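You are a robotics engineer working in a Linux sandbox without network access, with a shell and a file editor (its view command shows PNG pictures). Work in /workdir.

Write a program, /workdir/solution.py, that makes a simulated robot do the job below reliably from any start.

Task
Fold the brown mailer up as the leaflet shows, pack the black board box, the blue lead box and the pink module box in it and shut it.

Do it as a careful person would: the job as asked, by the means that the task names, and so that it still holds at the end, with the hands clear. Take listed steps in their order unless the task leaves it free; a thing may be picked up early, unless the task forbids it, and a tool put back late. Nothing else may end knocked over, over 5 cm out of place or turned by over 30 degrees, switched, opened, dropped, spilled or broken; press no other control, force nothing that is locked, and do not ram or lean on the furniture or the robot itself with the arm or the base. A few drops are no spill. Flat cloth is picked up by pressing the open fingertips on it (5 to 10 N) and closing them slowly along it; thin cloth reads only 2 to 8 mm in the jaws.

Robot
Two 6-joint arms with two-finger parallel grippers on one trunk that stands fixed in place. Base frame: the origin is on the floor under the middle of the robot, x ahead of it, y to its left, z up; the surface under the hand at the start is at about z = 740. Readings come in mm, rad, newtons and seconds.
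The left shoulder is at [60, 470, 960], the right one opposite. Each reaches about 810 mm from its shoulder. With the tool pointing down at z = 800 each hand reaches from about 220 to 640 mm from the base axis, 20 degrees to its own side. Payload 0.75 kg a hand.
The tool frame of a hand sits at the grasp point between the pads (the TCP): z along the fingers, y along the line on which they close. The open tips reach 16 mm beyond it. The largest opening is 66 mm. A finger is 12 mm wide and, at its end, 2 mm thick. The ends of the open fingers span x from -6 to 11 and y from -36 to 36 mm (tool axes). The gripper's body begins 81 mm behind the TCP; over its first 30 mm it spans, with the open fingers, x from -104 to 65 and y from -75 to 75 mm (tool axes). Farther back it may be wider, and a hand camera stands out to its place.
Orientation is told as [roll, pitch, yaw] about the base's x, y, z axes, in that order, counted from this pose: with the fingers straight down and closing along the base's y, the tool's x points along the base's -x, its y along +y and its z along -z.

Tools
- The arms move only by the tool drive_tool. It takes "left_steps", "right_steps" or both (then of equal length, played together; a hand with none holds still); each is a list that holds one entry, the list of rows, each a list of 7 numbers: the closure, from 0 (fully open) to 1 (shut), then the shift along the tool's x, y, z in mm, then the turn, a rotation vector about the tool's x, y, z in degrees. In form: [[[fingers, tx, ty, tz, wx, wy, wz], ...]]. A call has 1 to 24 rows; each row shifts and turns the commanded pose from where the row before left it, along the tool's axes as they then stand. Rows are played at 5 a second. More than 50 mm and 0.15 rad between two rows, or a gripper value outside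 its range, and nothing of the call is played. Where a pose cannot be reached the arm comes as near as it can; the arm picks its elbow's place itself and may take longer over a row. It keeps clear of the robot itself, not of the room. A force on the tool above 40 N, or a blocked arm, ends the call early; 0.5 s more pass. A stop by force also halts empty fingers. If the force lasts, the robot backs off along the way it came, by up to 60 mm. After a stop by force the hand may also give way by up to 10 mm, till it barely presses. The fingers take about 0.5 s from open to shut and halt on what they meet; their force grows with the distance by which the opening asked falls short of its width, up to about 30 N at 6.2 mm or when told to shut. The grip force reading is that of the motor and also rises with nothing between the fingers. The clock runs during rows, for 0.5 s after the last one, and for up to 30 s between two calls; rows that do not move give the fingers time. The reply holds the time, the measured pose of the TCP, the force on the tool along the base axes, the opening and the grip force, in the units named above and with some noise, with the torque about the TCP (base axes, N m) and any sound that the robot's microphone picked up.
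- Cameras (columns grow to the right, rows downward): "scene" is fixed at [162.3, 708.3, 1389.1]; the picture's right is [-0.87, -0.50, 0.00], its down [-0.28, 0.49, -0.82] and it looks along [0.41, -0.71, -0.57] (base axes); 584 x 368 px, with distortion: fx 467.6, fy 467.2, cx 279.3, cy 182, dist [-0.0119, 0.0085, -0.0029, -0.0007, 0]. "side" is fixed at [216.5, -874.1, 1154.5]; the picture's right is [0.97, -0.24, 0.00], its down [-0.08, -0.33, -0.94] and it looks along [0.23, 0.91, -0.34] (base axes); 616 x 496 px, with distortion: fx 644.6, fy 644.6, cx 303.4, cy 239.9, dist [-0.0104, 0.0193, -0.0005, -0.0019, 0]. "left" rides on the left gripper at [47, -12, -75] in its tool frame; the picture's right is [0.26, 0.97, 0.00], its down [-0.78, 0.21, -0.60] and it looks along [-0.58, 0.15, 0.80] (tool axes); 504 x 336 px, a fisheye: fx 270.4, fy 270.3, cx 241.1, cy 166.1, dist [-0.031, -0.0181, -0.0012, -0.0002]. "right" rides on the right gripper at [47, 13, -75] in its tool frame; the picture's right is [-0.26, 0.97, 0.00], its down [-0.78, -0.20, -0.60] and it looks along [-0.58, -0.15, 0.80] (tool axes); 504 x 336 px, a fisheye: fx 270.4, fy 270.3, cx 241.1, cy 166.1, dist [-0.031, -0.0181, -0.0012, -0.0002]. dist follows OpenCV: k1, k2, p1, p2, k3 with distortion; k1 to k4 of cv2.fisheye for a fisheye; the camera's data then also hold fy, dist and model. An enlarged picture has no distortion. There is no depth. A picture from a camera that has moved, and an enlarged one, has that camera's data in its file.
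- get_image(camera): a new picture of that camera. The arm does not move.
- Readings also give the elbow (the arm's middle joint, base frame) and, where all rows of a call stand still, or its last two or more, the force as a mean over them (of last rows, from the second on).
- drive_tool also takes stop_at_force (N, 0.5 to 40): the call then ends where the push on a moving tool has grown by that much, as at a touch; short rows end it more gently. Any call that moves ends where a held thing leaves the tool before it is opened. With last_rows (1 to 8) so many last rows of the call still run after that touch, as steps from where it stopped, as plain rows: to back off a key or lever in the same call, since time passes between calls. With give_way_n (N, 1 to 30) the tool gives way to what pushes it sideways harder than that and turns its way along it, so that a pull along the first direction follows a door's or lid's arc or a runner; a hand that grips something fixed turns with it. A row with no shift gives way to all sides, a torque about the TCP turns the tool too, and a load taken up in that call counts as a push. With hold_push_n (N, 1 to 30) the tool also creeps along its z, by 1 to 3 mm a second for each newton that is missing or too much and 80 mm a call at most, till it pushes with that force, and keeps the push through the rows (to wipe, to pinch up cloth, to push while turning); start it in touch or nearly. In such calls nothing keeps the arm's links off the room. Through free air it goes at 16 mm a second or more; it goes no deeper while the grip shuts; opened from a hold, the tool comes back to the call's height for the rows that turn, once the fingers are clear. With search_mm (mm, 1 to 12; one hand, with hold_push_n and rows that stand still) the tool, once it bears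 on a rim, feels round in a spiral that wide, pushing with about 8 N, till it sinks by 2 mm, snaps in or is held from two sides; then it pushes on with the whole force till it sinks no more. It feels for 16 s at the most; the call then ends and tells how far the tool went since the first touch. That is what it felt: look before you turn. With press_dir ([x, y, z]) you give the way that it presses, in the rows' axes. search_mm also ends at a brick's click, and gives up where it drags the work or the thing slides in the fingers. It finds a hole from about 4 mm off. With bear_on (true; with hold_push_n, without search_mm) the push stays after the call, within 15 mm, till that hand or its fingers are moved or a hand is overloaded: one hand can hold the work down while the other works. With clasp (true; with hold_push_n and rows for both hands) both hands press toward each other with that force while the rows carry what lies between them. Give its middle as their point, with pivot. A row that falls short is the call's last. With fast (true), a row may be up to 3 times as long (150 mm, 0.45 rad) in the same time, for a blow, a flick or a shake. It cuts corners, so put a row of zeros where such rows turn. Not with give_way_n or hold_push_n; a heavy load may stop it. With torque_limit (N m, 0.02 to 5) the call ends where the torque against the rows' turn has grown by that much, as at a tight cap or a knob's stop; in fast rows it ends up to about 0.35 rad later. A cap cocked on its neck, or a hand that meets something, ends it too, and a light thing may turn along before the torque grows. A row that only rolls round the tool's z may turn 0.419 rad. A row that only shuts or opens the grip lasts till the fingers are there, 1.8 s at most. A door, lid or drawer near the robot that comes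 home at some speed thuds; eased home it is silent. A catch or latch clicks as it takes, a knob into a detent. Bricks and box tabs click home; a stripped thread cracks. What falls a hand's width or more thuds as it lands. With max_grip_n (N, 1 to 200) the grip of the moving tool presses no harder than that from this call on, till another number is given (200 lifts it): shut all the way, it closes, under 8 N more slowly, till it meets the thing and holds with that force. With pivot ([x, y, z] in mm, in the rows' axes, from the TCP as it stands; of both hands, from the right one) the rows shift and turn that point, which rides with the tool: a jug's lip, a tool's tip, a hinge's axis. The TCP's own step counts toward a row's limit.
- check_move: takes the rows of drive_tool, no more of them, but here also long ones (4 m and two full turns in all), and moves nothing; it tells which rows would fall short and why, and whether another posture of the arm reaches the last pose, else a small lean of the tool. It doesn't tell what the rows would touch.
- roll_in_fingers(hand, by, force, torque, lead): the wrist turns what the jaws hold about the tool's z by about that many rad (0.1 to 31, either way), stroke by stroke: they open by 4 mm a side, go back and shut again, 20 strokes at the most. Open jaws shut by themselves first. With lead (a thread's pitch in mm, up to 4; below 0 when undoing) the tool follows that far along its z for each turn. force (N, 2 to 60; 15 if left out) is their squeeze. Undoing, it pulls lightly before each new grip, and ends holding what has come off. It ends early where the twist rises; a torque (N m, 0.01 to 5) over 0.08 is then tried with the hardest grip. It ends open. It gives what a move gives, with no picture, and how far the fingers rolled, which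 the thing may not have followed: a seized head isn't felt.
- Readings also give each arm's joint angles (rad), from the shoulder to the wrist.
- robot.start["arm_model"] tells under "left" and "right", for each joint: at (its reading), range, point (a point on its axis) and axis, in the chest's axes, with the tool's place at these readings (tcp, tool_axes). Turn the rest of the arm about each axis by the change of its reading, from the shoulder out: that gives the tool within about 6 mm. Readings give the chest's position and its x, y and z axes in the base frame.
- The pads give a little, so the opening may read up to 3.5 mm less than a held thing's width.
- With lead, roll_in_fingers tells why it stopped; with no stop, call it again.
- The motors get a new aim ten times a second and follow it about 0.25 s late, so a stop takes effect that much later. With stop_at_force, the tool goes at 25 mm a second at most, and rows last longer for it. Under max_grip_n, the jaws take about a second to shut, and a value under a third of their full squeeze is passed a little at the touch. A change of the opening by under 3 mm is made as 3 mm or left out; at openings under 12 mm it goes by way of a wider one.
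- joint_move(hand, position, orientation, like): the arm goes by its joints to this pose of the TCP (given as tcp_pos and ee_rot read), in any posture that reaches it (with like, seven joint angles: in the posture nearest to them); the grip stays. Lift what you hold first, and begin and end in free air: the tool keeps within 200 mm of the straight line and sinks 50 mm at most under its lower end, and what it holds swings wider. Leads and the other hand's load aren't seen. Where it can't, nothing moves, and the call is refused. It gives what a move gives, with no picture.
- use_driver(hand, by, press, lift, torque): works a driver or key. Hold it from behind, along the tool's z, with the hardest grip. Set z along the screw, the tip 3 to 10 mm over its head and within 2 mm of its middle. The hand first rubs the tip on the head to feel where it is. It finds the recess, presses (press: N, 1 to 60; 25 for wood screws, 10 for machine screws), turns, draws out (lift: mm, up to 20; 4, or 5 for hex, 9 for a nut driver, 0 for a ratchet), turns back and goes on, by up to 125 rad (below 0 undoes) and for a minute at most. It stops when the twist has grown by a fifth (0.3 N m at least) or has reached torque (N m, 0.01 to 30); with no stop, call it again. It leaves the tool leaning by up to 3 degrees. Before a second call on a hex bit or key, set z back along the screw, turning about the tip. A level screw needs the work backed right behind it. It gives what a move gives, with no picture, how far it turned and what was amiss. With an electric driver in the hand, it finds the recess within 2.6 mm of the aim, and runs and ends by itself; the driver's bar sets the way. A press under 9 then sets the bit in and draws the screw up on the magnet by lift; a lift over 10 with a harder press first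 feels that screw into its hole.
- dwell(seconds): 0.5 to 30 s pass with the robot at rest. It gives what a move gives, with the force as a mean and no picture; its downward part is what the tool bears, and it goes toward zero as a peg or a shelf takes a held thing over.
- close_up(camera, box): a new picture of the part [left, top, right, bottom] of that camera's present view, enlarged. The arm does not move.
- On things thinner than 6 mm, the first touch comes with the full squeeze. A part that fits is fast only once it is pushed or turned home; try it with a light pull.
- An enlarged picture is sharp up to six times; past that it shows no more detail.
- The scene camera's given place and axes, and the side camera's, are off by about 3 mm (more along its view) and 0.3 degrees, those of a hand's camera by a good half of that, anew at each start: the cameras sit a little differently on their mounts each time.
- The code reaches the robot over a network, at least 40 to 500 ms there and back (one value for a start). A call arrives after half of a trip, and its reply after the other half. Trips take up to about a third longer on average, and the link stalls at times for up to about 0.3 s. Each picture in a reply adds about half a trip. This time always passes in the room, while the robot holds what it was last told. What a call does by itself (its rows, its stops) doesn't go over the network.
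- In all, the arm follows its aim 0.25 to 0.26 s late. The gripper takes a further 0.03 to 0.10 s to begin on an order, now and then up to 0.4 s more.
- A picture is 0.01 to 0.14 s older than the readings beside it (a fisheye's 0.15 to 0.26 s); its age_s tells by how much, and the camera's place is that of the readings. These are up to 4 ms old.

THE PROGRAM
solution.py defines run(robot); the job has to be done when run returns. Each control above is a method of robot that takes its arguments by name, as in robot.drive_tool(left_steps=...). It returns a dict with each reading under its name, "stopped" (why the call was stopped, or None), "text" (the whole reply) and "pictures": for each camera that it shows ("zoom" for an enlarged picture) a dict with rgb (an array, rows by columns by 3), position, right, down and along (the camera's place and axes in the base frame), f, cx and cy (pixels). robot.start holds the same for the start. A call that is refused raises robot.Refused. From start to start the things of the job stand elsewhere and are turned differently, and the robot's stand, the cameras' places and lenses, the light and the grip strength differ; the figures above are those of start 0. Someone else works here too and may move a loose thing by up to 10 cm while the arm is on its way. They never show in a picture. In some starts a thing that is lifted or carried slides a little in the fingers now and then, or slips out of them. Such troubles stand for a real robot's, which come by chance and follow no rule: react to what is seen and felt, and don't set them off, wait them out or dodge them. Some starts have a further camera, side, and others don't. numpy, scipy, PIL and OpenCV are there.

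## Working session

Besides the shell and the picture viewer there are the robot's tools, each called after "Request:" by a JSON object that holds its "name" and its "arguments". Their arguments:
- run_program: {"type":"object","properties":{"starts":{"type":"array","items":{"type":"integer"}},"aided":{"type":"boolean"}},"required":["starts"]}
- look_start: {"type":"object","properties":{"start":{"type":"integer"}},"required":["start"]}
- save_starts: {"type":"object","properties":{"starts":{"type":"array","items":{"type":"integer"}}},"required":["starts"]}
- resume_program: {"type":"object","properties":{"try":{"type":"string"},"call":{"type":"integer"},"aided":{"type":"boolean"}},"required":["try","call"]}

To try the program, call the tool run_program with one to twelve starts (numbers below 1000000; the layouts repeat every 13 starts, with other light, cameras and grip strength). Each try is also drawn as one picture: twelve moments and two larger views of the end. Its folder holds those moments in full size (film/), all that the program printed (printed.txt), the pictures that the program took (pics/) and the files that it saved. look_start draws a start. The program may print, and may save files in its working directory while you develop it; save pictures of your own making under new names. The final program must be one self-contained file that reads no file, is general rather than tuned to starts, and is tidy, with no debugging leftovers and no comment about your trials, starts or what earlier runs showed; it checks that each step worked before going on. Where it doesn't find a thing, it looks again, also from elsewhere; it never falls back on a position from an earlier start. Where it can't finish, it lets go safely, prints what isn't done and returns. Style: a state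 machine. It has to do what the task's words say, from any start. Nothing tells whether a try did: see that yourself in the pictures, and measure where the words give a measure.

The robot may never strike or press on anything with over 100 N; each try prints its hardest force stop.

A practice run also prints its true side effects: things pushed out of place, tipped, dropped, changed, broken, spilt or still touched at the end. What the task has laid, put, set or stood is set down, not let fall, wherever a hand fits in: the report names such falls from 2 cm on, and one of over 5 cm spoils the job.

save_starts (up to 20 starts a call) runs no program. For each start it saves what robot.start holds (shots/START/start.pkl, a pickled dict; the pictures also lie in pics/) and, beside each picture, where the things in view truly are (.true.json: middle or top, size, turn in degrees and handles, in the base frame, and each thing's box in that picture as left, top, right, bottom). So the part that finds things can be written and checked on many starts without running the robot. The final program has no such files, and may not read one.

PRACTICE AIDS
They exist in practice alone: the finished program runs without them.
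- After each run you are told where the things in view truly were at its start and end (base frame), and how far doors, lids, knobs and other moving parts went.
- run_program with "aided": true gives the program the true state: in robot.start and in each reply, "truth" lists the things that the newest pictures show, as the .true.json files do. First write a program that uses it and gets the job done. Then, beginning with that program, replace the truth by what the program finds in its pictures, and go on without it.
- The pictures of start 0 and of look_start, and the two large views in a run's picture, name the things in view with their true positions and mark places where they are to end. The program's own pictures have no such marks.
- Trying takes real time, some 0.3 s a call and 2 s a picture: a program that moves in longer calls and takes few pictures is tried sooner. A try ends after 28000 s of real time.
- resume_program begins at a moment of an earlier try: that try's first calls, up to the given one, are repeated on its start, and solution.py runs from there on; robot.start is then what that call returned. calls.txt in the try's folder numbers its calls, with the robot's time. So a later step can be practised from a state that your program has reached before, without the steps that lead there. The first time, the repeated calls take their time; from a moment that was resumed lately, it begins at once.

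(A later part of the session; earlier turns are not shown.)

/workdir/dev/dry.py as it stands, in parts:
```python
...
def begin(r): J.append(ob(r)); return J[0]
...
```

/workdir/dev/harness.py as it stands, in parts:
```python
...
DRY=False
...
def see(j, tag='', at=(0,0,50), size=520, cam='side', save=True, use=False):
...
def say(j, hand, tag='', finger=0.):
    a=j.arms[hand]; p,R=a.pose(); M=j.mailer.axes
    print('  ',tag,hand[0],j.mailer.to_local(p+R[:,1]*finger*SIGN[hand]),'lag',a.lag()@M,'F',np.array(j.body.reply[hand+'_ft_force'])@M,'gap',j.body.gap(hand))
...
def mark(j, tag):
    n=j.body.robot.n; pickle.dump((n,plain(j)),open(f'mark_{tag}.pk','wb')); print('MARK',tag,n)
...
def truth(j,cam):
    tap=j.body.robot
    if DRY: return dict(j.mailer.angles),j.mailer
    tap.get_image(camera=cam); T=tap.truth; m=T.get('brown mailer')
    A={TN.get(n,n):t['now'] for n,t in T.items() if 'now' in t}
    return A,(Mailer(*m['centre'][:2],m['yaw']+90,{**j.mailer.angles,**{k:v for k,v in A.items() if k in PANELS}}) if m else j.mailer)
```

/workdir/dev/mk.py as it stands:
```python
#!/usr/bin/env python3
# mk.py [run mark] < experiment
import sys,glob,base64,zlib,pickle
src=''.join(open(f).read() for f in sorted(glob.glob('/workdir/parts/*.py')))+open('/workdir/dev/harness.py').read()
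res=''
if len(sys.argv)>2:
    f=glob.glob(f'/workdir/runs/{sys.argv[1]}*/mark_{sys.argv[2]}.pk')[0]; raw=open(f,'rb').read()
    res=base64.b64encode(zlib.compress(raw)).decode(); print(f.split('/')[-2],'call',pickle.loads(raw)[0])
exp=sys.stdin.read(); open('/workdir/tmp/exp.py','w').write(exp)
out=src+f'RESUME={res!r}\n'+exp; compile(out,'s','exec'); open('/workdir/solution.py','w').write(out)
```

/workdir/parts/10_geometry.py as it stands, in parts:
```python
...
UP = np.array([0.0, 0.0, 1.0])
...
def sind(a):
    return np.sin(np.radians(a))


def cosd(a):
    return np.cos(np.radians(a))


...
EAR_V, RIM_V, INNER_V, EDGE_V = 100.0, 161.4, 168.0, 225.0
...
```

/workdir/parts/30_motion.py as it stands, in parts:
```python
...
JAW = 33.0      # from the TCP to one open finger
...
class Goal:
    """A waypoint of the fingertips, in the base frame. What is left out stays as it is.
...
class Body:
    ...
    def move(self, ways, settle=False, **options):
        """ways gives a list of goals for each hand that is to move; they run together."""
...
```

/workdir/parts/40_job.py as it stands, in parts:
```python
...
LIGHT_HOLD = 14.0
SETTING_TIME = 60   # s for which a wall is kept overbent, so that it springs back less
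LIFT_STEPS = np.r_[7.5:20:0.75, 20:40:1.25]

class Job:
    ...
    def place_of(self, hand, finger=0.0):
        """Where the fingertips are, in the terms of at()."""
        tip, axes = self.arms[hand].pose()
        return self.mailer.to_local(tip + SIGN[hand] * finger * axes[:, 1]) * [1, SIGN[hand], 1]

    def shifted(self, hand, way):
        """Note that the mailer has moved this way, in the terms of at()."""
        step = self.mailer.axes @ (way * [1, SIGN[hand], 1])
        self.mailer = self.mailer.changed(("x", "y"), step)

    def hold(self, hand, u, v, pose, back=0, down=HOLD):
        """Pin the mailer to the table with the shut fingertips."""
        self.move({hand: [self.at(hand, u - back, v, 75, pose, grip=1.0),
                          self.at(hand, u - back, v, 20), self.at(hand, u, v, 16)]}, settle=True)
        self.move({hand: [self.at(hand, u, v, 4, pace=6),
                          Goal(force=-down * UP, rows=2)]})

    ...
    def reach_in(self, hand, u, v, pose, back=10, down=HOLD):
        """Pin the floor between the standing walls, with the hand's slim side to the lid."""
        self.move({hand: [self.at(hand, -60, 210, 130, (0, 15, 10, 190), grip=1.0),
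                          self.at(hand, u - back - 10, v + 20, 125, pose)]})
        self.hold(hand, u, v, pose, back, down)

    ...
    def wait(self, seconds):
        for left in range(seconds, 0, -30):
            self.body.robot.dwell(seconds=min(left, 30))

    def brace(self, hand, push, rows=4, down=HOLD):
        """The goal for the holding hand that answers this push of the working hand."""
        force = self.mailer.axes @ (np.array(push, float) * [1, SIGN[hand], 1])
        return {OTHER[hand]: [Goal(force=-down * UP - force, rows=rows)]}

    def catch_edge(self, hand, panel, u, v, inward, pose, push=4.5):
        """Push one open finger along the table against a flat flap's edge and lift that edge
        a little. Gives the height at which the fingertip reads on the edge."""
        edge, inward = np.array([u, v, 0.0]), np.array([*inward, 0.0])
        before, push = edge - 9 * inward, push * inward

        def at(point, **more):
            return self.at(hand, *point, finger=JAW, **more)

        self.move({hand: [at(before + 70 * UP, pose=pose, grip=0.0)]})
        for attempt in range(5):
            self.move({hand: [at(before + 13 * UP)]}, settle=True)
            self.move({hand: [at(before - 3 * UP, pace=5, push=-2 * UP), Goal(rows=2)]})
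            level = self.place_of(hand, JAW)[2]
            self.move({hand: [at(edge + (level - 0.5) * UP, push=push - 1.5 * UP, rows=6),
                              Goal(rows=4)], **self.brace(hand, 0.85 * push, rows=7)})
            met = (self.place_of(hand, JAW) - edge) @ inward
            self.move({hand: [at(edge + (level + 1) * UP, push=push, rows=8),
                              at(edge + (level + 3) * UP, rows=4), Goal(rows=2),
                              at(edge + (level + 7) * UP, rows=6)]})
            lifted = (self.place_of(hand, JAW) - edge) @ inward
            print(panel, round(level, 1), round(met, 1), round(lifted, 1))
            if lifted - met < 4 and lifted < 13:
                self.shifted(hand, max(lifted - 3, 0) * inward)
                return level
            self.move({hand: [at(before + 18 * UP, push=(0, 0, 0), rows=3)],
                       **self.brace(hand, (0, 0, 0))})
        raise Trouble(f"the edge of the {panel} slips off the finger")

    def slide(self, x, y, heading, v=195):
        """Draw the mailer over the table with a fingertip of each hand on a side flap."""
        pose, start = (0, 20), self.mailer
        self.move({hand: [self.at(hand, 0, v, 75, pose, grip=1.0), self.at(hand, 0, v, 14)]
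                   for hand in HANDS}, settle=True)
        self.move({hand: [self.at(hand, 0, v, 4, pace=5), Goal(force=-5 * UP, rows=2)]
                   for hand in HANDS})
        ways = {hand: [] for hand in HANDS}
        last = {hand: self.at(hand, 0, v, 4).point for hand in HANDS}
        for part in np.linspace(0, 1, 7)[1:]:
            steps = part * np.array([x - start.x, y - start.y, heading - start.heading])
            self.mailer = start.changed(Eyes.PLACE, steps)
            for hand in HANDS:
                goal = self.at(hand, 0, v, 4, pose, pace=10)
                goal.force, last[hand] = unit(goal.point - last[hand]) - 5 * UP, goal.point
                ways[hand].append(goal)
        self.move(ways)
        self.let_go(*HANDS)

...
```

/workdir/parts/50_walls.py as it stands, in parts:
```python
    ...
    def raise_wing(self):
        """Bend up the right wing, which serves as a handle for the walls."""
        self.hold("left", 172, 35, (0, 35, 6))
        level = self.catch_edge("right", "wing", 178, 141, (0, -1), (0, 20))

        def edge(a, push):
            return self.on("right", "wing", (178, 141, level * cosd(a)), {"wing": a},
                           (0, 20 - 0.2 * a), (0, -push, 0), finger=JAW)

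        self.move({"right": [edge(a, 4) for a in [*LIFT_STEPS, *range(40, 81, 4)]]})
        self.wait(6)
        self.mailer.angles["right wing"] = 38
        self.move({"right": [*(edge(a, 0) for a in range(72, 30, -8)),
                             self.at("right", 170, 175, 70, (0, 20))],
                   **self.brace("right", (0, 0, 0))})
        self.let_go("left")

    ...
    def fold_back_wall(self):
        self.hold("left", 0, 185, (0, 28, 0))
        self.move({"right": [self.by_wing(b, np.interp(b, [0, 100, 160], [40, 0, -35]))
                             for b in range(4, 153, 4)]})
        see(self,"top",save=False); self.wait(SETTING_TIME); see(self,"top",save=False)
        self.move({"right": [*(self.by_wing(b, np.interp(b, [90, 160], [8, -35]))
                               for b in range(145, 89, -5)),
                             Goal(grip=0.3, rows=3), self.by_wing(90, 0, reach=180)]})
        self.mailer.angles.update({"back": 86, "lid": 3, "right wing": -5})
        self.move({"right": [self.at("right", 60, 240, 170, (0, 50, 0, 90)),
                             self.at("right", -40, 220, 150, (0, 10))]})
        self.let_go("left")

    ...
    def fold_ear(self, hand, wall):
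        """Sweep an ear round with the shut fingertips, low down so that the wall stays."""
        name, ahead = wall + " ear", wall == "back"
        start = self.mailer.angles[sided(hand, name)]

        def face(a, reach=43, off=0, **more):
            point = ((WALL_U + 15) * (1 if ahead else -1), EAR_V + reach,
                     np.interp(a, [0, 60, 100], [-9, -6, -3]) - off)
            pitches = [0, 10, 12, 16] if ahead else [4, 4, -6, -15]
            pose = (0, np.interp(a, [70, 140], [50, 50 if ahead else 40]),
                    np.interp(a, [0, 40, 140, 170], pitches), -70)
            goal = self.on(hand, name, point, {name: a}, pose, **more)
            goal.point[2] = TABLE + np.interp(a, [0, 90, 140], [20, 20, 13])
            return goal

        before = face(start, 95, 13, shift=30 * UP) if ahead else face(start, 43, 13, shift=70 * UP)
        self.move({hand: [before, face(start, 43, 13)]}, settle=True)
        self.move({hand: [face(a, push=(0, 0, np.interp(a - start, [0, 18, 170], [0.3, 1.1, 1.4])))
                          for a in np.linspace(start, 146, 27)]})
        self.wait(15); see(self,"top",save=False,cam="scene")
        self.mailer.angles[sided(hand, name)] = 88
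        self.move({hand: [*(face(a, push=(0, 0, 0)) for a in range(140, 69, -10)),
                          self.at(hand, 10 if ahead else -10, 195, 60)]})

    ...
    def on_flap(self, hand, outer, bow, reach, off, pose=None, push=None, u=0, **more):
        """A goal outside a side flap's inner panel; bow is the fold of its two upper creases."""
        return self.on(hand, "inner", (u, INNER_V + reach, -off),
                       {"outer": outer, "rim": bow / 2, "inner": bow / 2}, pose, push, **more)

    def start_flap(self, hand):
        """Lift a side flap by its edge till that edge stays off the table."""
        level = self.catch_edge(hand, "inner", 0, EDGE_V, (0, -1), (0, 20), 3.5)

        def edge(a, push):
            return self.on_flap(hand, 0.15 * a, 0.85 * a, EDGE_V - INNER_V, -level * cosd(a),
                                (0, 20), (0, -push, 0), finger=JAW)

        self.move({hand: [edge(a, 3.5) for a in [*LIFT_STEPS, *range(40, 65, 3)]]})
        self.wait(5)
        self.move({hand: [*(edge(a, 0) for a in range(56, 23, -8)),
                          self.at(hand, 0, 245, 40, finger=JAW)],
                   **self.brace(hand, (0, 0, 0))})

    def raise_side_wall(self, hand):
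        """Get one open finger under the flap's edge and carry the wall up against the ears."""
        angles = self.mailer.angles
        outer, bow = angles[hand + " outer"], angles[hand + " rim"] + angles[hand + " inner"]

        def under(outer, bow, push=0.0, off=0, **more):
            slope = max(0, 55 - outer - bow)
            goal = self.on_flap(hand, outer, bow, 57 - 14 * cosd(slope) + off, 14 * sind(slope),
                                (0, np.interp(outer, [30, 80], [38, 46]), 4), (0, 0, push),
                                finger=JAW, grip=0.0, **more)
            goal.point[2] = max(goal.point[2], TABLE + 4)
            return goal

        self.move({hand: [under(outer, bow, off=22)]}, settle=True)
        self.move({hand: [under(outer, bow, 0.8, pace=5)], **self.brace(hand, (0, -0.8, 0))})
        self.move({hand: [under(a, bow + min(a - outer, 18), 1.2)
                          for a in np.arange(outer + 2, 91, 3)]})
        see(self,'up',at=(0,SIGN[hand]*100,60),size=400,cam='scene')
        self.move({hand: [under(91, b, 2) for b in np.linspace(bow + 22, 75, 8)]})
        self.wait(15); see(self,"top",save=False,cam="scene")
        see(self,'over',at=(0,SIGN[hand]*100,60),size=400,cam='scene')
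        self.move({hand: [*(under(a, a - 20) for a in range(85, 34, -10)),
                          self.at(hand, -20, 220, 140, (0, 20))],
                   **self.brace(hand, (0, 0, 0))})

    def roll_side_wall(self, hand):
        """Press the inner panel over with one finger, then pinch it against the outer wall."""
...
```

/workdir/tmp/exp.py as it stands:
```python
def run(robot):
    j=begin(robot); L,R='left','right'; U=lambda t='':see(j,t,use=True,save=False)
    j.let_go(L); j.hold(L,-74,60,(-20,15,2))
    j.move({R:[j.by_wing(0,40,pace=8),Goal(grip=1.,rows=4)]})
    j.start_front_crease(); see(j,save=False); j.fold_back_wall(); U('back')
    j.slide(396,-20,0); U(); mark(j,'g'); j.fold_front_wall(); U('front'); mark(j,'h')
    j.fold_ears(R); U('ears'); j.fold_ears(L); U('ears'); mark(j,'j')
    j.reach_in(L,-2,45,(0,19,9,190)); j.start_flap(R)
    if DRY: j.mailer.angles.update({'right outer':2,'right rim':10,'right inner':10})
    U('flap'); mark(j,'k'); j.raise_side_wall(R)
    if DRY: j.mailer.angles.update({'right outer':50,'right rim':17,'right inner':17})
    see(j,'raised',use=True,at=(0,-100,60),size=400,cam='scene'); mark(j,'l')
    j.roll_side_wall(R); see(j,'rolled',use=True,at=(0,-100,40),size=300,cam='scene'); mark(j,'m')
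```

Request:
{"name": "resume_program", "arguments": {"try": "025_start5", "call": 65, "aided": true}}

```text
start 5: the program crashed; ended at 614 s after 147 calls; force stops 0; side effects: sample mailer is still touched; picture: runs/034_start5/film.png
truly, at the start (base frame, mm): brown mailer middle [322.0, 14.0, 741.0], turned -84.0 degrees; black board box middle [491.0, -435.0, 749.0], turned 21.0 degrees; brown mailer inside top [326.0, 15.0, 743.0], turned -84.0 degrees; blue lead box middle [567.0, 263.0, 750.0], turned -77.0 degrees; pink module box middle [413.0, -306.0, 757.0], turned 126.0 degrees; brown mailer back wall middle [407.0, 23.0, 741.0], turned to -0.0 degrees (shut 90.0, open 0.0); brown mailer left outer wall middle [308.0, 146.0, 741.0], turned to -0.0 degrees (shut 90.0, open 0.0); brown mailer left back ear middle [393.0, 147.0, 741.0], turned to 0.0 degrees (shut 90.0, open 0.0); brown mailer right inner wall middle [342.0, -181.0, 741.0], turned to 0.0 degrees (shut 90.0, open 0.0); brown mailer right wall top middle [339.0, -150.0, 741.0], turned to 0.0 degrees (shut 90.0, open 0.0); brown mailer front wall middle [237.0, 6.0, 741.0], turned to 0.0 degrees (shut 90.0, open 0.0); brown mailer left wall top middle [305.0, 178.0, 741.0], turned to 0.0 degrees (shut 90.0, open 0.0); brown mailer right outer wall middle [335.0, -118.0, 741.0], turned to -0.0 degrees (shut 90.0, open 0.0); brown mailer left front ear middle [225.0, 130.0, 741.0], turned to -0.0 degrees (shut 90.0, open 0.0); brown mailer lid middle [490.0, 32.0, 741.0], turned to -0.0 degrees (shut 90.0, open 0.0); brown mailer right back ear middle [418.0, -101.0, 741.0], turned to 0.0 degrees (shut 90.0, open 0.0)
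truly, at the end (base frame, mm): brown mailer middle [395.0, -19.0, 741.0], turned -89.0 degrees; black board box middle [491.0, -435.0, 749.0], turned 21.0 degrees; brown mailer inside top [399.0, -19.0, 743.0], turned -89.0 degrees; blue lead box middle [567.0, 263.0, 750.0], turned -77.0 degrees; pink module box middle [446.0, -355.0, 757.0], turned 146.0 degrees; brown mailer left front ear middle [357.0, 79.0, 773.0], turned to 93.9 degrees (shut 90.0, open 0.0); brown mailer left back ear middle [431.0, 81.0, 773.0], turned to 90.2 degrees (shut 90.0, open 0.0); brown mailer front wall middle [333.0, -20.0, 770.0], turned to 80.8 degrees (shut 90.0, open 0.0); brown mailer left outer wall middle [393.0, 113.0, 742.0], turned to 0.1 degrees (shut 90.0, open 0.0); brown mailer back wall middle [457.0, -19.0, 770.0], turned to 78.7 degrees (shut 90.0, open 0.0); brown mailer left wall top middle [393.0, 146.0, 742.0], turned to -0.2 degrees (shut 90.0, open 0.0); brown mailer lid middle [473.0, -19.0, 852.0], turned to 0.6 degrees (shut 90.0, open 0.0); brown mailer left lid wing middle [472.0, 95.0, 853.0], turned to 0.2 degrees (shut 90.0, open 0.0); brown mailer left inner wall middle [393.0, 177.0, 742.0], turned to 0.0 degrees (shut 90.0, open 0.0); brown mailer right lid wing middle [473.0, -132.0, 853.0], turned to 2.4 degrees (shut 90.0, open 0.0); brown mailer right front ear middle [359.0, -118.0, 773.0], turned to 93.4 degrees (shut 90.0, open 0.0)
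truly, parts that move: brown mailer back wall turns from 90 (shut) to 0 (open) degrees: -0 at the start, -0 to 79.9 on the way, 78.7 at the end; brown mailer left outer wall turns from 90 (shut) to 0 (open) degrees: -0 at the start, -2.6 to 2.6 on the way, 0.1 at the end; brown mailer left back ear turns from 90 (shut) to 0 (open) degrees: 0 at the start, -7.7 to 151 on the way, 90.2 at the end; brown mailer right inner wall turns from 90 (shut) to 0 (open) degrees: 0 at the start, -0.2 to 1.1 on the way, -0.2 at the end; brown mailer right wall top turns from 90 (shut) to 0 (open) degrees: 0 at the start, -0.3 to 1.2 on the way, -0.3 at the end; brown mailer front wall turns from 90 (shut) to 0 (open) degrees: 0 at the start, 0 to 140.5 on the way, 80.8 at the end; brown mailer left wall top turns from 90 (shut) to 0 (open) degrees: 0 at the start, -0.6 to 1.1 on the way, -0.2 at the end; brown mailer right outer wall turns from 90 (shut) to 0 (open) degrees: -0 at the start, -0 to 1.2 on the way, 0.2 at the end
9 LBE=-8 lid=13 RBE=-8 RW=-30
T  back (335.0, -21.0, 742.0, -2.0, 0) back=84 front=19 lid=-3 RW=3
T   (390.0, -20.0, 741.0, 0.0, 0) back=80 front=22 RW=3
MARK g 100
T  top (393.0, -19.0, 741.0, 0.0, 0) back=73 front=139 LFE=-7 RFE=-7 RW=3
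T  top (393.0, -18.0, 741.0, 0.0, 0) back=73 front=140 LFE=-12 RFE=-12 RW=3
T  front (394.0, -19.0, 741.0, 0.0, 0) back=75 front=83 RW=3
MARK h 120
T  top (394.0, -19.0, 741.0, 0.0, 0) back=73 front=81 RFE=156
T  top (394.0, -18.0, 741.0, 0.0, 0) back=77 front=80 RBE=150 RFE=94
T  ears (394.0, -19.0, 741.0, 0.0, 0) back=76 front=81 RBE=90 RFE=94
T  top (394.0, -19.0, 741.0, 1.0, 0) back=77 front=82 LFE=157 RBE=90 RFE=94
T  top (394.0, -20.0, 741.0, 0.0, 0) back=79 front=81 LBE=151 LFE=94 RBE=90 RFE=93
T  ears (394.0, -18.0, 741.0, 0.0, 0) back=80 front=81 LBE=90 LFE=94 RFE=93
MARK j 179
inner 1.7 -0.6 -0.1
T  flap (395.0, -19.0, 741.0, 1.0, 0) back=79 front=81 LBE=90 LFE=94 RBE=90 RFE=93
MARK k 198
T 0 up (395.0, -19.0, 741.0, 1.0, 0) back=79 front=81 LBE=90 LFE=94 RBE=90 RFE=93
T  top (395.0, -19.0, 741.0, 1.0, 0) back=79 front=81 LBE=90 LFE=94 RBE=90 RFE=93
T 1 over (395.0, -19.0, 741.0, 1.0, 0) back=79 front=81 LBE=90 LFE=94 RBE=90 RFE=93
T 2 raised (395.0, -19.0, 741.0, 1.0, 0) back=79 front=81 LBE=90 LFE=94 RFE=93
MARK l 212
Traceback (most recent call last):
  File "solution.py", line 1078, in run
    j.roll_side_wall(R); see(j,'rolled',use=True,at=(0,-100,40),size=300,cam='scene'); mark(j,'m')
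    ~~~~~~~~~~~~~~~~^^^
  File "solution.py", line 977, in roll_side_wall
    self.move({hand: [self.at(hand, -50, 220, 140, (0, 15, 10, 190), grip=0.0),
    ~~~~~~~~~^^^^^^^^^^^^^^^^^^^^^^^^^^^^^^^^^^^^^^^^^^^^^^^^^^^^^^^^^^^^^^^^^^
  File "solution.py", line 566, in move
    plans = {hand: self.arms[hand].plan(goals) for hand, goals in ways.items()}
                   ~~~~~~~~~~~~~~~~~~~~^^^^^^^
  File "solution.py", line 504, in plan
    steps += self.leg(goal, *steps[-1])
             ~~~~~~~~^^^^^^^^^^^^^^^^^^
  File "solution.py", line 527, in leg
    raise Trouble(f"the place {np.round(start + way)} is out of reach")
<run_path>.Trouble: the place [ 389. -229.  720.] is out of reach
```

```bash
cd /workdir; head -4 runs/034_start5/printed.txt | cut -c1-150; tail -40 runs/034_start5/calls.txt | head -30 | cut -c1-140
```

```text
T   (339.0, -19.0, 742.0, 0.0, 0) front=20 RW=40
T  top (333.0, -19.0, 742.0, -2.0, 0) back=139 front=20 LBE=-3 lid=13 RBE=-4 RW=-29
T  top (333.0, -19.0, 742.0, -2.0, 0) back=141 front=19 LBE=-8 lid=13 RBE=-8 RW=-30
T  back (335.0, -21.0, 742.0, -2.0, 0) back=84 front=19 lid=-3 RW=3
173 509.2 s close_up
174 512.2 s drive_tool
175 515.6 s drive_tool
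176 521.6 s drive_tool
177 527.1 s drive_tool
178 529.2 s drive_tool
179 529.4 s close_up
180 535.2 s drive_tool
181 537.9 s drive_tool
182 539.6 s drive_tool
183 540.7 s drive_tool
184 541.6 s drive_tool
185 543.4 s drive_tool
186 546.4 s drive_tool
187 547.5 s drive_tool
188 548.4 s drive_tool
189 549.3 s drive_tool
190 550.3 s drive_tool
191 552.2 s drive_tool
192 554.9 s drive_tool
193 559.6 s drive_tool
194 565.3 s drive_tool
195 569.6 s drive_tool
196 575.3 s dwell
197 577.2 s drive_tool
198 577.5 s close_up
199 579.2 s drive_tool
200 580.1 s drive_tool
201 581.0 s drive_tool
202 582.2 s drive_tool
```

```bash
cd /workdir; sed -i 's/see(self,"top",save=False); self.wait(SETTING_TIME); see(self,"top",save=False)/self.wait(SETTING_TIME)/; s/self.wait(15); see(self,"top",save=False,cam="scene")/self.wait(SETTING_TIME)/' parts/50_walls.py; sed -i 's/SETTING_TIME = 60   # s for which a wall is kept/SETTING_TIME = 15   # s for which a crease is kept/' parts/40_job.py
cat > tmp/e.py <<'E'
def run(robot):
    j=begin(robot); L,R='left','right'
    j.reach_in(L,-2,45,(0,19,9,190)); mark(j,'j2')
    def rep(t,pic=False):
        A=see(j,t,save=True,at=(0,-215,10),size=110,cam='scene') if pic else truth(j,'scene')[0]
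        print(t,j.place_of(R,JAW),'F',np.array(j.body.reply['right_ft_force']),[A.get('right '+k) for k in('outer','rim','inner')])
    for push,lean in((3.5,20),(5,20),(5,8)):
        at=lambda v,z,**k:j.at(R,0,v,z,finger=JAW,**k); P=np.array([0,-push,0.])
        j.move({R:[at(236,40,pose=(0,lean),grip=0.),at(236,13)]},settle=True)
        j.move({R:[at(236,-3,pace=5,push=-2*UP),Goal(rows=2)]}); lv=j.place_of(R,JAW)[2]
        j.move({R:[at(225,lv-.5,push=P-1.5*UP,rows=6),Goal(rows=4)],**j.brace(R,.85*P,rows=7)}); rep('met',push==3.5)
        for z in(1,3,5,8,12,17,23):
            j.move({R:[at(225-z*z/150,lv+z,push=P,rows=6)]}); rep(z,z in(3,8) and push==3.5)
            if j.place_of(R,JAW)[1]<214: break
        j.move({R:[at(240,30,push=(0,0,0),rows=3)],**j.brace(R,(0,0,0))})
E
python3 dev/mk.py 034 j < tmp/e.py
```

```text
034_start5 call 179
```

Request:
{"name": "resume_program", "arguments": {"try": "034_start5", "call": 179, "aided": true}}

```text
start 5: the program ran to its end; ended at 624 s after 72 calls; force stops 0; side effects: sample mailer is still touched; picture: runs/035_start5/film.png
truly, at the start (base frame, mm): brown mailer middle [322.0, 14.0, 741.0], turned -84.0 degrees; black board box middle [491.0, -435.0, 749.0], turned 21.0 degrees; brown mailer inside top [326.0, 15.0, 743.0], turned -84.0 degrees; blue lead box middle [567.0, 263.0, 750.0], turned -77.0 degrees; pink module box middle [413.0, -306.0, 757.0], turned 126.0 degrees; brown mailer back wall middle [407.0, 23.0, 741.0], turned to -0.0 degrees (shut 90.0, open 0.0); brown mailer left outer wall middle [308.0, 146.0, 741.0], turned to -0.0 degrees (shut 90.0, open 0.0); brown mailer left back ear middle [393.0, 147.0, 741.0], turned to 0.0 degrees (shut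 90.0, open 0.0); brown mailer right inner wall middle [342.0, -181.0, 741.0], turned to 0.0 degrees (shut 90.0, open 0.0); brown mailer right wall top middle [339.0, -150.0, 741.0], turned to 0.0 degrees (shut 90.0, open 0.0); brown mailer front wall middle [237.0, 6.0, 741.0], turned to 0.0 degrees (shut 90.0, open 0.0); brown mailer left wall top middle [305.0, 178.0, 741.0], turned to 0.0 degrees (shut 90.0, open 0.0); brown mailer right outer wall middle [335.0, -118.0, 741.0], turned to -0.0 degrees (shut 90.0, open 0.0); brown mailer left front ear middle [225.0, 130.0, 741.0], turned to -0.0 degrees (shut 90.0, open 0.0); brown mailer lid middle [490.0, 32.0, 741.0], turned to -0.0 degrees (shut 90.0, open 0.0); brown mailer right back ear middle [418.0, -101.0, 741.0], turned to 0.0 degrees (shut 90.0, open 0.0)
truly, at the end (base frame, mm): brown mailer middle [394.0, -17.0, 741.0], turned -89.0 degrees; black board box middle [491.0, -435.0, 749.0], turned 21.0 degrees; brown mailer inside top [398.0, -17.0, 743.0], turned -89.0 degrees; blue lead box middle [567.0, 263.0, 750.0], turned -77.0 degrees; pink module box middle [446.0, -355.0, 757.0], turned 146.0 degrees; brown mailer right inner wall middle [396.0, -214.0, 742.0], turned to 0.3 degrees (shut 90.0, open 0.0); brown mailer left front ear middle [357.0, 80.0, 773.0], turned to 93.8 degrees (shut 90.0, open 0.0); brown mailer right wall top middle [396.0, -182.0, 742.0], turned to 0.2 degrees (shut 90.0, open 0.0); brown mailer left back ear middle [431.0, 83.0, 773.0], turned to 90.1 degrees (shut 90.0, open 0.0); brown mailer front wall middle [333.0, -18.0, 770.0], turned to 80.8 degrees (shut 90.0, open 0.0); brown mailer left outer wall middle [393.0, 115.0, 742.0], turned to 0.9 degrees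 (shut 90.0, open 0.0); brown mailer back wall middle [456.0, -17.0, 770.0], turned to 78.9 degrees (shut 90.0, open 0.0); brown mailer right outer wall middle [396.0, -150.0, 741.0], turned to -0.0 degrees (shut 90.0, open 0.0); brown mailer right back ear middle [433.0, -117.0, 773.0], turned to 89.8 degrees (shut 90.0, open 0.0); brown mailer left wall top middle [393.0, 147.0, 742.0], turned to -0.2 degrees (shut 90.0, open 0.0); brown mailer right front ear middle [359.0, -116.0, 773.0], turned to 93.4 degrees (shut 90.0, open 0.0)
truly, parts that move: brown mailer back wall turns from 90 (shut) to 0 (open) degrees: -0 at the start, -0 to 79.9 on the way, 78.9 at the end; brown mailer left outer wall turns from 90 (shut) to 0 (open) degrees: -0 at the start, -2.6 to 2.6 on the way, 0.9 at the end; brown mailer left back ear turns from 90 (shut) to 0 (open) degrees: 0 at the start, -7.7 to 151 on the way, 90.1 at the end; brown mailer right inner wall turns from 90 (shut) to 0 (open) degrees: 0 at the start, -0.2 to 12 on the way, 0.3 at the end; brown mailer right wall top turns from 90 (shut) to 0 (open) degrees: 0 at the start, -0.2 to 11.1 on the way, 0.2 at the end; brown mailer front wall turns from 90 (shut) to 0 (open) degrees: 0 at the start, 0 to 140.5 on the way, 80.8 at the end; brown mailer left wall top turns from 90 (shut) to 0 (open) degrees: 0 at the start, -0.6 to 1.1 on the way, -0.2 at the end; brown mailer right outer wall turns from 90 (shut) to 0 (open) degrees: -0 at the start, -0 to 3.8 on the way, -0 at the end
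MARK j2 186
T 0 met (394.0, -19.0, 741.0, 0.0, 0) back=79 front=81 LBE=90 LFE=94 RBE=90 RFE=93
met [ -0.3 225.    2.3] F [ -4.8 -12.5   4.6] [0.0, -0.1, 0.0]
1 [ -1.  225.3   1.9] F [ -0.1 -11.2  -2. ] [0.1, -0.1, 0.0]
T 1 3 (394.0, -19.0, 741.0, 0.0, 0) back=79 front=81 LBE=90 LFE=94 RBE=90 RFE=93
3 [ -0.3 224.7   3.5] F [ 0.6 -9.9 -2.5] [0.8, -0.1, 0.0]
5 [ -0.7 224.7   5. ] F [ -0.1 -10.2  -2.8] [1.6, -0.1, 0.0]
T 2 8 (394.0, -18.0, 741.0, 0.0, 0) back=79 front=81 LBE=90 LFE=94 RBE=90 RFE=93
8 [ -0.4 224.4   7.8] F [-0.2 -9.2 -2.6] [1.6, 1.3, 1.2]
12 [ -0.4 224.   13.6] F [-0.4 -8.8 -1.4] [0.6, 5.1, 5.1]
17 [ -0.1 223.1  18.9] F [-1.  -7.8 -1.3] [0.3, 7.8, 7.8]
23 [ -0.7 220.9  24.2] F [-1.5 -8.9 -0.7] [0.0, 11.1, 11.2]
met [ -0.5 224.9   1.6] F [ -4.5 -16.3   9. ] [0.4, -0.2, -0.2]
1 [ -0.7 225.1   2.1] F [  0.7 -13.6  -3. ] [0.7, -0.2, -0.2]
3 [ -0.9 224.7   2.9] F [  2.3 -12.9  -1.5] [1.0, -0.2, -0.2]
5 [ -0.5 224.4   3.7] F [  0.  -13.2  -3.4] [1.2, -0.2, -0.2]
8 [ -0.7 224.3   6.4] F [ -0.7 -13.4  -2.7] [2.7, -0.2, -0.2]
12 [ -0.2 223.5  12.7] F [ -1.7 -13.3  -1.4] [-0.0, 5.3, 5.7]
17 [ -0.4 222.5  18.3] F [ -1.5 -12.1  -0.1] [-0.0, 8.1, 8.6]
23 [ -0.6 220.1  24.7] F [ -2.  -12.3   1.2] [-0.0, 11.1, 12.0]
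met [ -0.9 224.8   1. ] F [ -3.4 -14.9   5.7] [0.6, 0.0, -0.1]
1 [ -0.4 224.3   1.4] F [  0.8 -12.8  -1.7] [0.7, 0.0, -0.1]
3 [ -0.8 224.5   1.4] F [ -0.4 -12.6  -2.8] [0.8, 0.0, -0.1]
5 [ -0.3 224.1   2.2] F [  0.8 -12.1  -2.7] [1.1, 0.0, -0.1]
8 [ -0.6 224.3   5. ] F [  1.2 -14.1  -1.9] [2.6, 0.0, -0.1]
12 [ -0.4 223.9  10.3] F [  0.3 -13.1  -1.3] [3.8, 1.5, 1.1]
17 [ -0.6 222.5  16.2] F [ -1.5 -10.5  -0.7] [-0.0, 7.9, 8.2]
23 [  0.2 220.7  22.4] F [ -1.4 -11.7  -0.1] [-0.0, 10.7, 11.3]
```

```bash
cd /workdir; python3 - <<'E'
s=open('parts/50_walls.py').read()
a=s.index("        level = self.catch_edge(hand, \"inner\""); b=s.index("    def raise_side_wall")
s=s[:a]+'''        level = self.catch_edge(hand, "inner", 0, EDGE_V, (0, -1), (0, 20), 4)

        def edge(a, push):
            return self.on_flap(hand, 0, a, EDGE_V - INNER_V, -level * cosd(a), (0, 20),
                                push * np.array([0, -cosd(min(a, 15)), sind(min(a, 15))]), finger=JAW)

        self.move({hand: [edge(a, 4) for a in LIFT_STEPS]}); say(self,hand,'lift',JAW); see(self,save=False,cam='scene')
        self.move({hand: [edge(a, 3) for a in range(42, 61, 3)]})
        self.wait(8); say(self,hand,'lift',JAW); see(self,save=False,cam='scene')
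        self.move({hand: [*(edge(a, 0) for a in range(56, 23, -8)),
                          self.at(hand, 0, 245, 40, finger=JAW)],
                   **self.brace(hand, (0, 0, 0))})

'''+s[b:]
open('parts/50_walls.py','w').write(s)
E
cat > tmp/e.py <<'E'
def run(robot):
    j=begin(robot); L,R='left','right'; U=lambda t='':see(j,t,use=True,save=False,cam='scene')
    j.start_flap(R)
    if DRY: j.mailer.angles.update({'right outer':2,'right rim':10,'right inner':10})
    if U('flap').get('right inner',0)<4: return
    mark(j,'k'); j.raise_side_wall(R)
    if DRY: j.mailer.angles.update({'right outer':50,'right rim':17,'right inner':17})
    if see(j,'raised',use=True,at=(0,-100,60),size=400,cam='scene').get('right outer',0)<30: return
    mark(j,'l')
    j.roll_side_wall(R); see(j,'rolled',use=True,at=(0,-100,40),size=300,cam='scene'); mark(j,'m')
E
python3 dev/mk.py 035 j2 < tmp/e.py; python3 dev/dry.py | tail -1
```

```text
035_start5 call 186
dry ok
```

Request:
{"name": "resume_program", "arguments": {"try": "035_start5", "call": 186, "aided": true}}

```text
start 5: the program ran to its end; ended at 582 s after 15 calls; force stops 0; side effects: sample mailer is still touched; picture: runs/036_start5/film.png
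truly, at the start (base frame, mm): brown mailer middle [322.0, 14.0, 741.0], turned -84.0 degrees; black board box middle [491.0, -435.0, 749.0], turned 21.0 degrees; brown mailer inside top [326.0, 15.0, 743.0], turned -84.0 degrees; blue lead box middle [567.0, 263.0, 750.0], turned -77.0 degrees; pink module box middle [413.0, -306.0, 757.0], turned 126.0 degrees; brown mailer back wall middle [407.0, 23.0, 741.0], turned to -0.0 degrees (shut 90.0, open 0.0); brown mailer left outer wall middle [308.0, 146.0, 741.0], turned to -0.0 degrees (shut 90.0, open 0.0); brown mailer left back ear middle [393.0, 147.0, 741.0], turned to 0.0 degrees (shut 90.0, open 0.0); brown mailer right inner wall middle [342.0, -181.0, 741.0], turned to 0.0 degrees (shut 90.0, open 0.0); brown mailer right wall top middle [339.0, -150.0, 741.0], turned to 0.0 degrees (shut 90.0, open 0.0); brown mailer front wall middle [237.0, 6.0, 741.0], turned to 0.0 degrees (shut 90.0, open 0.0); brown mailer left wall top middle [305.0, 178.0, 741.0], turned to 0.0 degrees (shut 90.0, open 0.0); brown mailer right outer wall middle [335.0, -118.0, 741.0], turned to -0.0 degrees (shut 90.0, open 0.0); brown mailer left front ear middle [225.0, 130.0, 741.0], turned to -0.0 degrees (shut 90.0, open 0.0); brown mailer lid middle [490.0, 32.0, 741.0], turned to -0.0 degrees (shut 90.0, open 0.0); brown mailer right back ear middle [418.0, -101.0, 741.0], turned to 0.0 degrees (shut 90.0, open 0.0)
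truly, at the end (base frame, mm): brown mailer middle [394.0, -19.0, 741.0], turned -90.0 degrees; black board box middle [491.0, -435.0, 749.0], turned 21.0 degrees; brown mailer inside top [398.0, -19.0, 743.0], turned -90.0 degrees; blue lead box middle [567.0, 263.0, 750.0], turned -77.0 degrees; pink module box middle [446.0, -355.0, 757.0], turned 146.0 degrees; brown mailer left front ear middle [357.0, 79.0, 773.0], turned to 93.9 degrees (shut 90.0, open 0.0); brown mailer right inner wall middle [396.0, -216.0, 742.0], turned to -0.3 degrees (shut 90.0, open 0.0); brown mailer left back ear middle [431.0, 81.0, 773.0], turned to 90.2 degrees (shut 90.0, open 0.0); brown mailer front wall middle [333.0, -20.0, 770.0], turned to 80.9 degrees (shut 90.0, open 0.0); brown mailer right wall top middle [396.0, -184.0, 742.0], turned to -0.3 degrees (shut 90.0, open 0.0); brown mailer left outer wall middle [393.0, 113.0, 742.0], turned to 0.6 degrees (shut 90.0, open 0.0); brown mailer back wall middle [456.0, -19.0, 770.0], turned to 78.9 degrees (shut 90.0, open 0.0); brown mailer right outer wall middle [395.0, -152.0, 742.0], turned to 0.7 degrees (shut 90.0, open 0.0); brown mailer left wall top middle [393.0, 146.0, 742.0], turned to -0.2 degrees (shut 90.0, open 0.0); brown mailer right front ear middle [359.0, -118.0, 773.0], turned to 93.4 degrees (shut 90.0, open 0.0); brown mailer right back ear middle [432.0, -119.0, 773.0], turned to 89.8 degrees (shut 90.0, open 0.0)
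truly, parts that move: brown mailer back wall turns from 90 (shut) to 0 (open) degrees: -0 at the start, -0 to 79 on the way, 78.9 at the end; brown mailer left outer wall turns from 90 (shut) to 0 (open) degrees: -0 at the start, -0 to 0.7 on the way, 0.6 at the end; brown mailer left back ear turns from 90 (shut) to 0 (open) degrees: 0 at the start, 0 to 90.3 on the way, 90.2 at the end; brown mailer right inner wall turns from 90 (shut) to 0 (open) degrees: 0 at the start, -0.3 to 0.4 on the way, -0.3 at the end; brown mailer right wall top turns from 90 (shut) to 0 (open) degrees: 0 at the start, -0.3 to 0.6 on the way, -0.3 at the end; brown mailer front wall turns from 90 (shut) to 0 (open) degrees: 0 at the start, 0 to 80.9 on the way, 80.9 at the end; brown mailer left wall top turns from 90 (shut) to 0 (open) degrees: 0 at the start, -0.2 to 0 on the way, -0.2 at the end; brown mailer right outer wall turns from 90 (shut) to 0 (open) degrees: -0 at the start, -0 to 1.3 on the way, 0.7 at the end
inner 1.4 -0.4 -0.1
   lift r [  -7.6 -197.3   41.3] lag [-7.4 14.7  3.1] F [ 0.1 -0.3 -2.6] gap 66.0
T   (394.0, -19.0, 741.0, 0.0, 0) back=79 front=81 LBE=90 LFE=94 RBE=90 RFE=93
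   lift r [  -3.9 -188.4   54.9] lag [-3.9  7.7  1.7] F [ 1.4 -0.1 -2.8] gap 66.0
T   (394.0, -19.0, 741.0, 0.0, 0) back=79 front=81 LBE=90 LFE=94 RBE=90 RFE=93
T  flap (394.0, -19.0, 741.0, 0.0, 0) back=79 front=81 LBE=90 LFE=94 RBE=90 RFE=93
```

```bash
cd /workdir; cat > tmp/e.py <<'E'
def run(robot):
    j=begin(robot); L,R='left','right'
    for rep in range(3):
      for mode,push,lean in(('step',4,20),('cont',4,20),('fast',4,20),('cont',4,8),('cont',4,30),('cont',2.5,20)):
        at=lambda v,z,**k:j.at(R,(0,8,-8)[rep],v,z,finger=JAW,**k); P=np.array([0,-push,0.])
        j.move({R:[at(236,30,pose=(0,lean),grip=0.),at(236,13)]},settle=True)
        j.move({R:[at(236,-3,pace=5,push=-2*UP),Goal(rows=2)]}); lv=j.place_of(R,JAW)[2]
        j.move({R:[at(225,lv-.5,push=P-1.5*UP,rows=6),Goal(rows=4)],**j.brace(R,.85*P,rows=7)}); met=j.place_of(R,JAW)
        Gs=[at(225-z*z/150,lv+z,push=P,rows=2 if mode=='fast' else 6) for z in(1,3,5,8,12,17,21)]
        for g in([[g] for g in Gs] if mode=='step' else [Gs]): j.move({R:g})
        A=truth(j,'scene')[0]; print(mode,push,lean,round(lv,1),met[1:],j.place_of(R,JAW),A.get('right inner'),A.get('right rim'))
        j.move({R:[at(240,30,push=(0,0,0),rows=3)],**j.brace(R,(0,0,0))})
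        j.mailer=truth(j,'scene')[1]
E
python3 dev/mk.py 035 j2 < tmp/e.py
```

```text
035_start5 call 186
```

Request:
{"name": "resume_program", "arguments": {"try": "035_start5", "call": 186, "aided": true}}

```text
start 5: the program ran to its end; ended at 900 s after 195 calls; force stops 0; side effects: sample mailer is still touched; picture: runs/037_start5/film.png
truly, at the start (base frame, mm): brown mailer middle [322.0, 14.0, 741.0], turned -84.0 degrees; black board box middle [491.0, -435.0, 749.0], turned 21.0 degrees; brown mailer inside top [326.0, 15.0, 743.0], turned -84.0 degrees; blue lead box middle [567.0, 263.0, 750.0], turned -77.0 degrees; pink module box middle [413.0, -306.0, 757.0], turned 126.0 degrees; brown mailer back wall middle [407.0, 23.0, 741.0], turned to -0.0 degrees (shut 90.0, open 0.0); brown mailer left outer wall middle [308.0, 146.0, 741.0], turned to -0.0 degrees (shut 90.0, open 0.0); brown mailer left back ear middle [393.0, 147.0, 741.0], turned to 0.0 degrees (shut 90.0, open 0.0); brown mailer right inner wall middle [342.0, -181.0, 741.0], turned to 0.0 degrees (shut 90.0, open 0.0); brown mailer right wall top middle [339.0, -150.0, 741.0], turned to 0.0 degrees (shut 90.0, open 0.0); brown mailer front wall middle [237.0, 6.0, 741.0], turned to 0.0 degrees (shut 90.0, open 0.0); brown mailer left wall top middle [305.0, 178.0, 741.0], turned to 0.0 degrees (shut 90.0, open 0.0); brown mailer right outer wall middle [335.0, -118.0, 741.0], turned to -0.0 degrees (shut 90.0, open 0.0); brown mailer left front ear middle [225.0, 130.0, 741.0], turned to -0.0 degrees (shut 90.0, open 0.0); brown mailer lid middle [490.0, 32.0, 741.0], turned to -0.0 degrees (shut 90.0, open 0.0); brown mailer right back ear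 middle [418.0, -101.0, 741.0], turned to 0.0 degrees (shut 90.0, open 0.0)
truly, at the end (base frame, mm): brown mailer middle [393.0, -18.0, 741.0], turned -88.0 degrees; black board box middle [491.0, -435.0, 749.0], turned 21.0 degrees; brown mailer inside top [397.0, -17.0, 743.0], turned -88.0 degrees; blue lead box middle [567.0, 263.0, 750.0], turned -77.0 degrees; pink module box middle [446.0, -355.0, 757.0], turned 146.0 degrees; brown mailer left front ear middle [354.0, 80.0, 773.0], turned to 93.6 degrees (shut 90.0, open 0.0); brown mailer right inner wall middle [399.0, -214.0, 742.0], turned to 0.1 degrees (shut 90.0, open 0.0); brown mailer left back ear middle [428.0, 83.0, 773.0], turned to 89.9 degrees (shut 90.0, open 0.0); brown mailer front wall middle [332.0, -19.0, 770.0], turned to 80.7 degrees (shut 90.0, open 0.0); brown mailer right wall top middle [398.0, -182.0, 742.0], turned to -0.0 degrees (shut 90.0, open 0.0); brown mailer left outer wall middle [389.0, 115.0, 742.0], turned to 0.8 degrees (shut 90.0, open 0.0); brown mailer back wall middle [455.0, -16.0, 770.0], turned to 78.8 degrees (shut 90.0, open 0.0); brown mailer right outer wall middle [397.0, -150.0, 741.0], turned to 0.0 degrees (shut 90.0, open 0.0); brown mailer left wall top middle [388.0, 147.0, 742.0], turned to -0.2 degrees (shut 90.0, open 0.0); brown mailer right front ear middle [360.0, -117.0, 773.0], turned to 93.1 degrees (shut 90.0, open 0.0); brown mailer right back ear middle [433.0, -117.0, 773.0], turned to 89.5 degrees (shut 90.0, open 0.0)
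truly, parts that move: brown mailer back wall turns from 90 (shut) to 0 (open) degrees: -0 at the start, -0 to 79 on the way, 78.8 at the end; brown mailer left outer wall turns from 90 (shut) to 0 (open) degrees: -0 at the start, -0 to 0.9 on the way, 0.8 at the end; brown mailer left back ear turns from 90 (shut) to 0 (open) degrees: 0 at the start, 0 to 90.3 on the way, 89.9 at the end; brown mailer right inner wall turns from 90 (shut) to 0 (open) degrees: 0 at the start, -0.3 to 11.3 on the way, 0.1 at the end; brown mailer right wall top turns from 90 (shut) to 0 (open) degrees: 0 at the start, -0.4 to 11 on the way, -0 at the end; brown mailer front wall turns from 90 (shut) to 0 (open) degrees: 0 at the start, 0 to 80.9 on the way, 80.7 at the end; brown mailer left wall top turns from 90 (shut) to 0 (open) degrees: 0 at the start, -0.2 to 0 on the way, -0.2 at the end; brown mailer right outer wall turns from 90 (shut) to 0 (open) degrees: -0 at the start, -0 to 4.9 on the way, 0 at the end
step 4 20 1.6 [225.1   2.4] [ -1.  221.4  23.9] 11.3 11.0
cont 4 20 2.1 [225.3   2.2] [ -6.1 203.9  27.1] -0.2 -0.3
fast 4 20 2.2 [224.8   3.8] [ -6.6 203.5  26.9] 0.2 0.2
cont 4 8 1.4 [224.9   1.1] [ -0.6 221.9  20.2] 9.5 9.5
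cont 4 30 1.7 [208.4   7.2] [ -3.5 206.   27.6] 0.1 -0.2
cont 2.5 20 1.6 [225.    2.2] [ -1.7 213.1  24.3] 0.8 0.7
step 4 20 1.3 [224.4   1.8] [  9.5 220.6  23.4] 8.8 9.1
cont 4 20 2.0 [224.5   3.4] [  8.4 220.9  23.3] 9.0 9.1
fast 4 20 1.7 [224.9   2.3] [  8.4 221.7  23.2] 9.2 9.3
cont 4 8 1.7 [225.1   1.2] [  8.  223.2  20.1] 6.4 6.6
cont 4 30 1.9 [212.3   8. ] [  7.3 208.2  27.1] 0.1 -0.1
cont 2.5 20 1.7 [224.2   2.7] [  9.1 216.   25. ] 0.9 0.7
step 4 20 2.1 [224.4   3. ] [ -5.6 222.1  23.9] 6.6 6.9
cont 4 20 2.0 [224.2   3.8] [ -8.8 213.4  26. ] 0.8 0.7
fast 4 20 2.0 [224.2   4.7] [ -5.8 222.4  23.3] 5.7 6.1
cont 4 8 1.5 [224.3   1.2] [ -5.7 222.2  21.3] 4.9 5.3
cont 4 30 2.0 [218.2   7.5] [ -5.1 213.   26.5] 0.4 0.2
cont 2.5 20 2.0 [224.5   4.2] [ -4.6 220.1  24.3] 0.1 -0.0
```

```bash
cd /workdir; python3 - <<'E'
s=open('parts/40_job.py').read()
a=s.index("    def catch_edge"); b=s.index("    def slide")
s=s[:a]+'''    def meet_edge(self, hand, u, v, push):
        """Push the outer finger along the table against the edge of a flat flap, firmly enough
        to lift that edge by friction. Gives the height at which the fingertip reads there."""
        def at(v, z, **more):
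            return self.at(hand, u, v, z, finger=JAW, **more)

        self.move({hand: [at(v + 10, 70, pose=(0, 8), grip=0.0), at(v + 10, 13)]}, settle=True)
        self.move({hand: [at(v + 10, -3, pace=5, push=(0, 0, -2)), Goal(rows=2)]})
        level = self.place_of(hand, JAW)[2]
        self.move({hand: [at(v, level - 1, push=(0, -push, -2.5), rows=7), Goal(rows=3)],
                   **self.brace(hand, (0, -0.85 * push, 0), rows=8)})
        say(self,hand,f'met {level:.1f}',JAW)
        self.move({hand: [at(v, level + rise, push=(0, -push, 0), rows=6) for rise in (1, 3, 5)]})
        return level

'''+s[b:]
s=s.replace("LIFT_STEPS = np.r_[7.5:20:0.75, 20:40:1.25]","LIFT_STEPS = np.r_[6.5:20:0.75, 20:40:1.25]")
a=s.index("    def shifted"); b=s.index("    def hold(")
s=s[:a]+s[b:]
open('parts/40_job.py','w').write(s)
s=open('parts/50_walls.py').read()
s=s.replace('self.catch_edge(hand, "inner", 0, EDGE_V, (0, -1), (0, 20), 4)','self.meet_edge(hand, 0, EDGE_V, 4)').replace('-level * cosd(a), (0, 20),','-level * cosd(a), (0, 8),')
s=s.replace('self.catch_edge("right", "wing", 178, 141, (0, -1), (0, 20))','self.meet_edge("right", 178, 141, 4.5)').replace("(0, 20 - 0.2 * a)","(0, 8)")
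open('parts/50_walls.py','w').write(s)
E
cat > tmp/e.py <<'E'
def run(robot):
    j=begin(robot); L,R='left','right'; U=lambda t='':see(j,t,use=True,save=False,cam='scene')
    j.start_flap(R)
    if DRY: j.mailer.angles.update({'right outer':2,'right rim':10,'right inner':10})
    if U('flap').get('right inner',0)<4: return
    mark(j,'k'); j.raise_side_wall(R)
    if DRY: j.mailer.angles.update({'right outer':50,'right rim':17,'right inner':17})
    if see(j,'raised',use=True,at=(0,-100,60),size=400,cam='scene').get('right outer',0)<30: return
    mark(j,'l')
    j.roll_side_wall(R); see(j,'rolled',use=True,at=(0,-100,40),size=300,cam='scene'); mark(j,'m')
E
python3 dev/mk.py 035 j2 < tmp/e.py; python3 dev/dry.py | tail -1
```

```text
035_start5 call 186
dry ok
```

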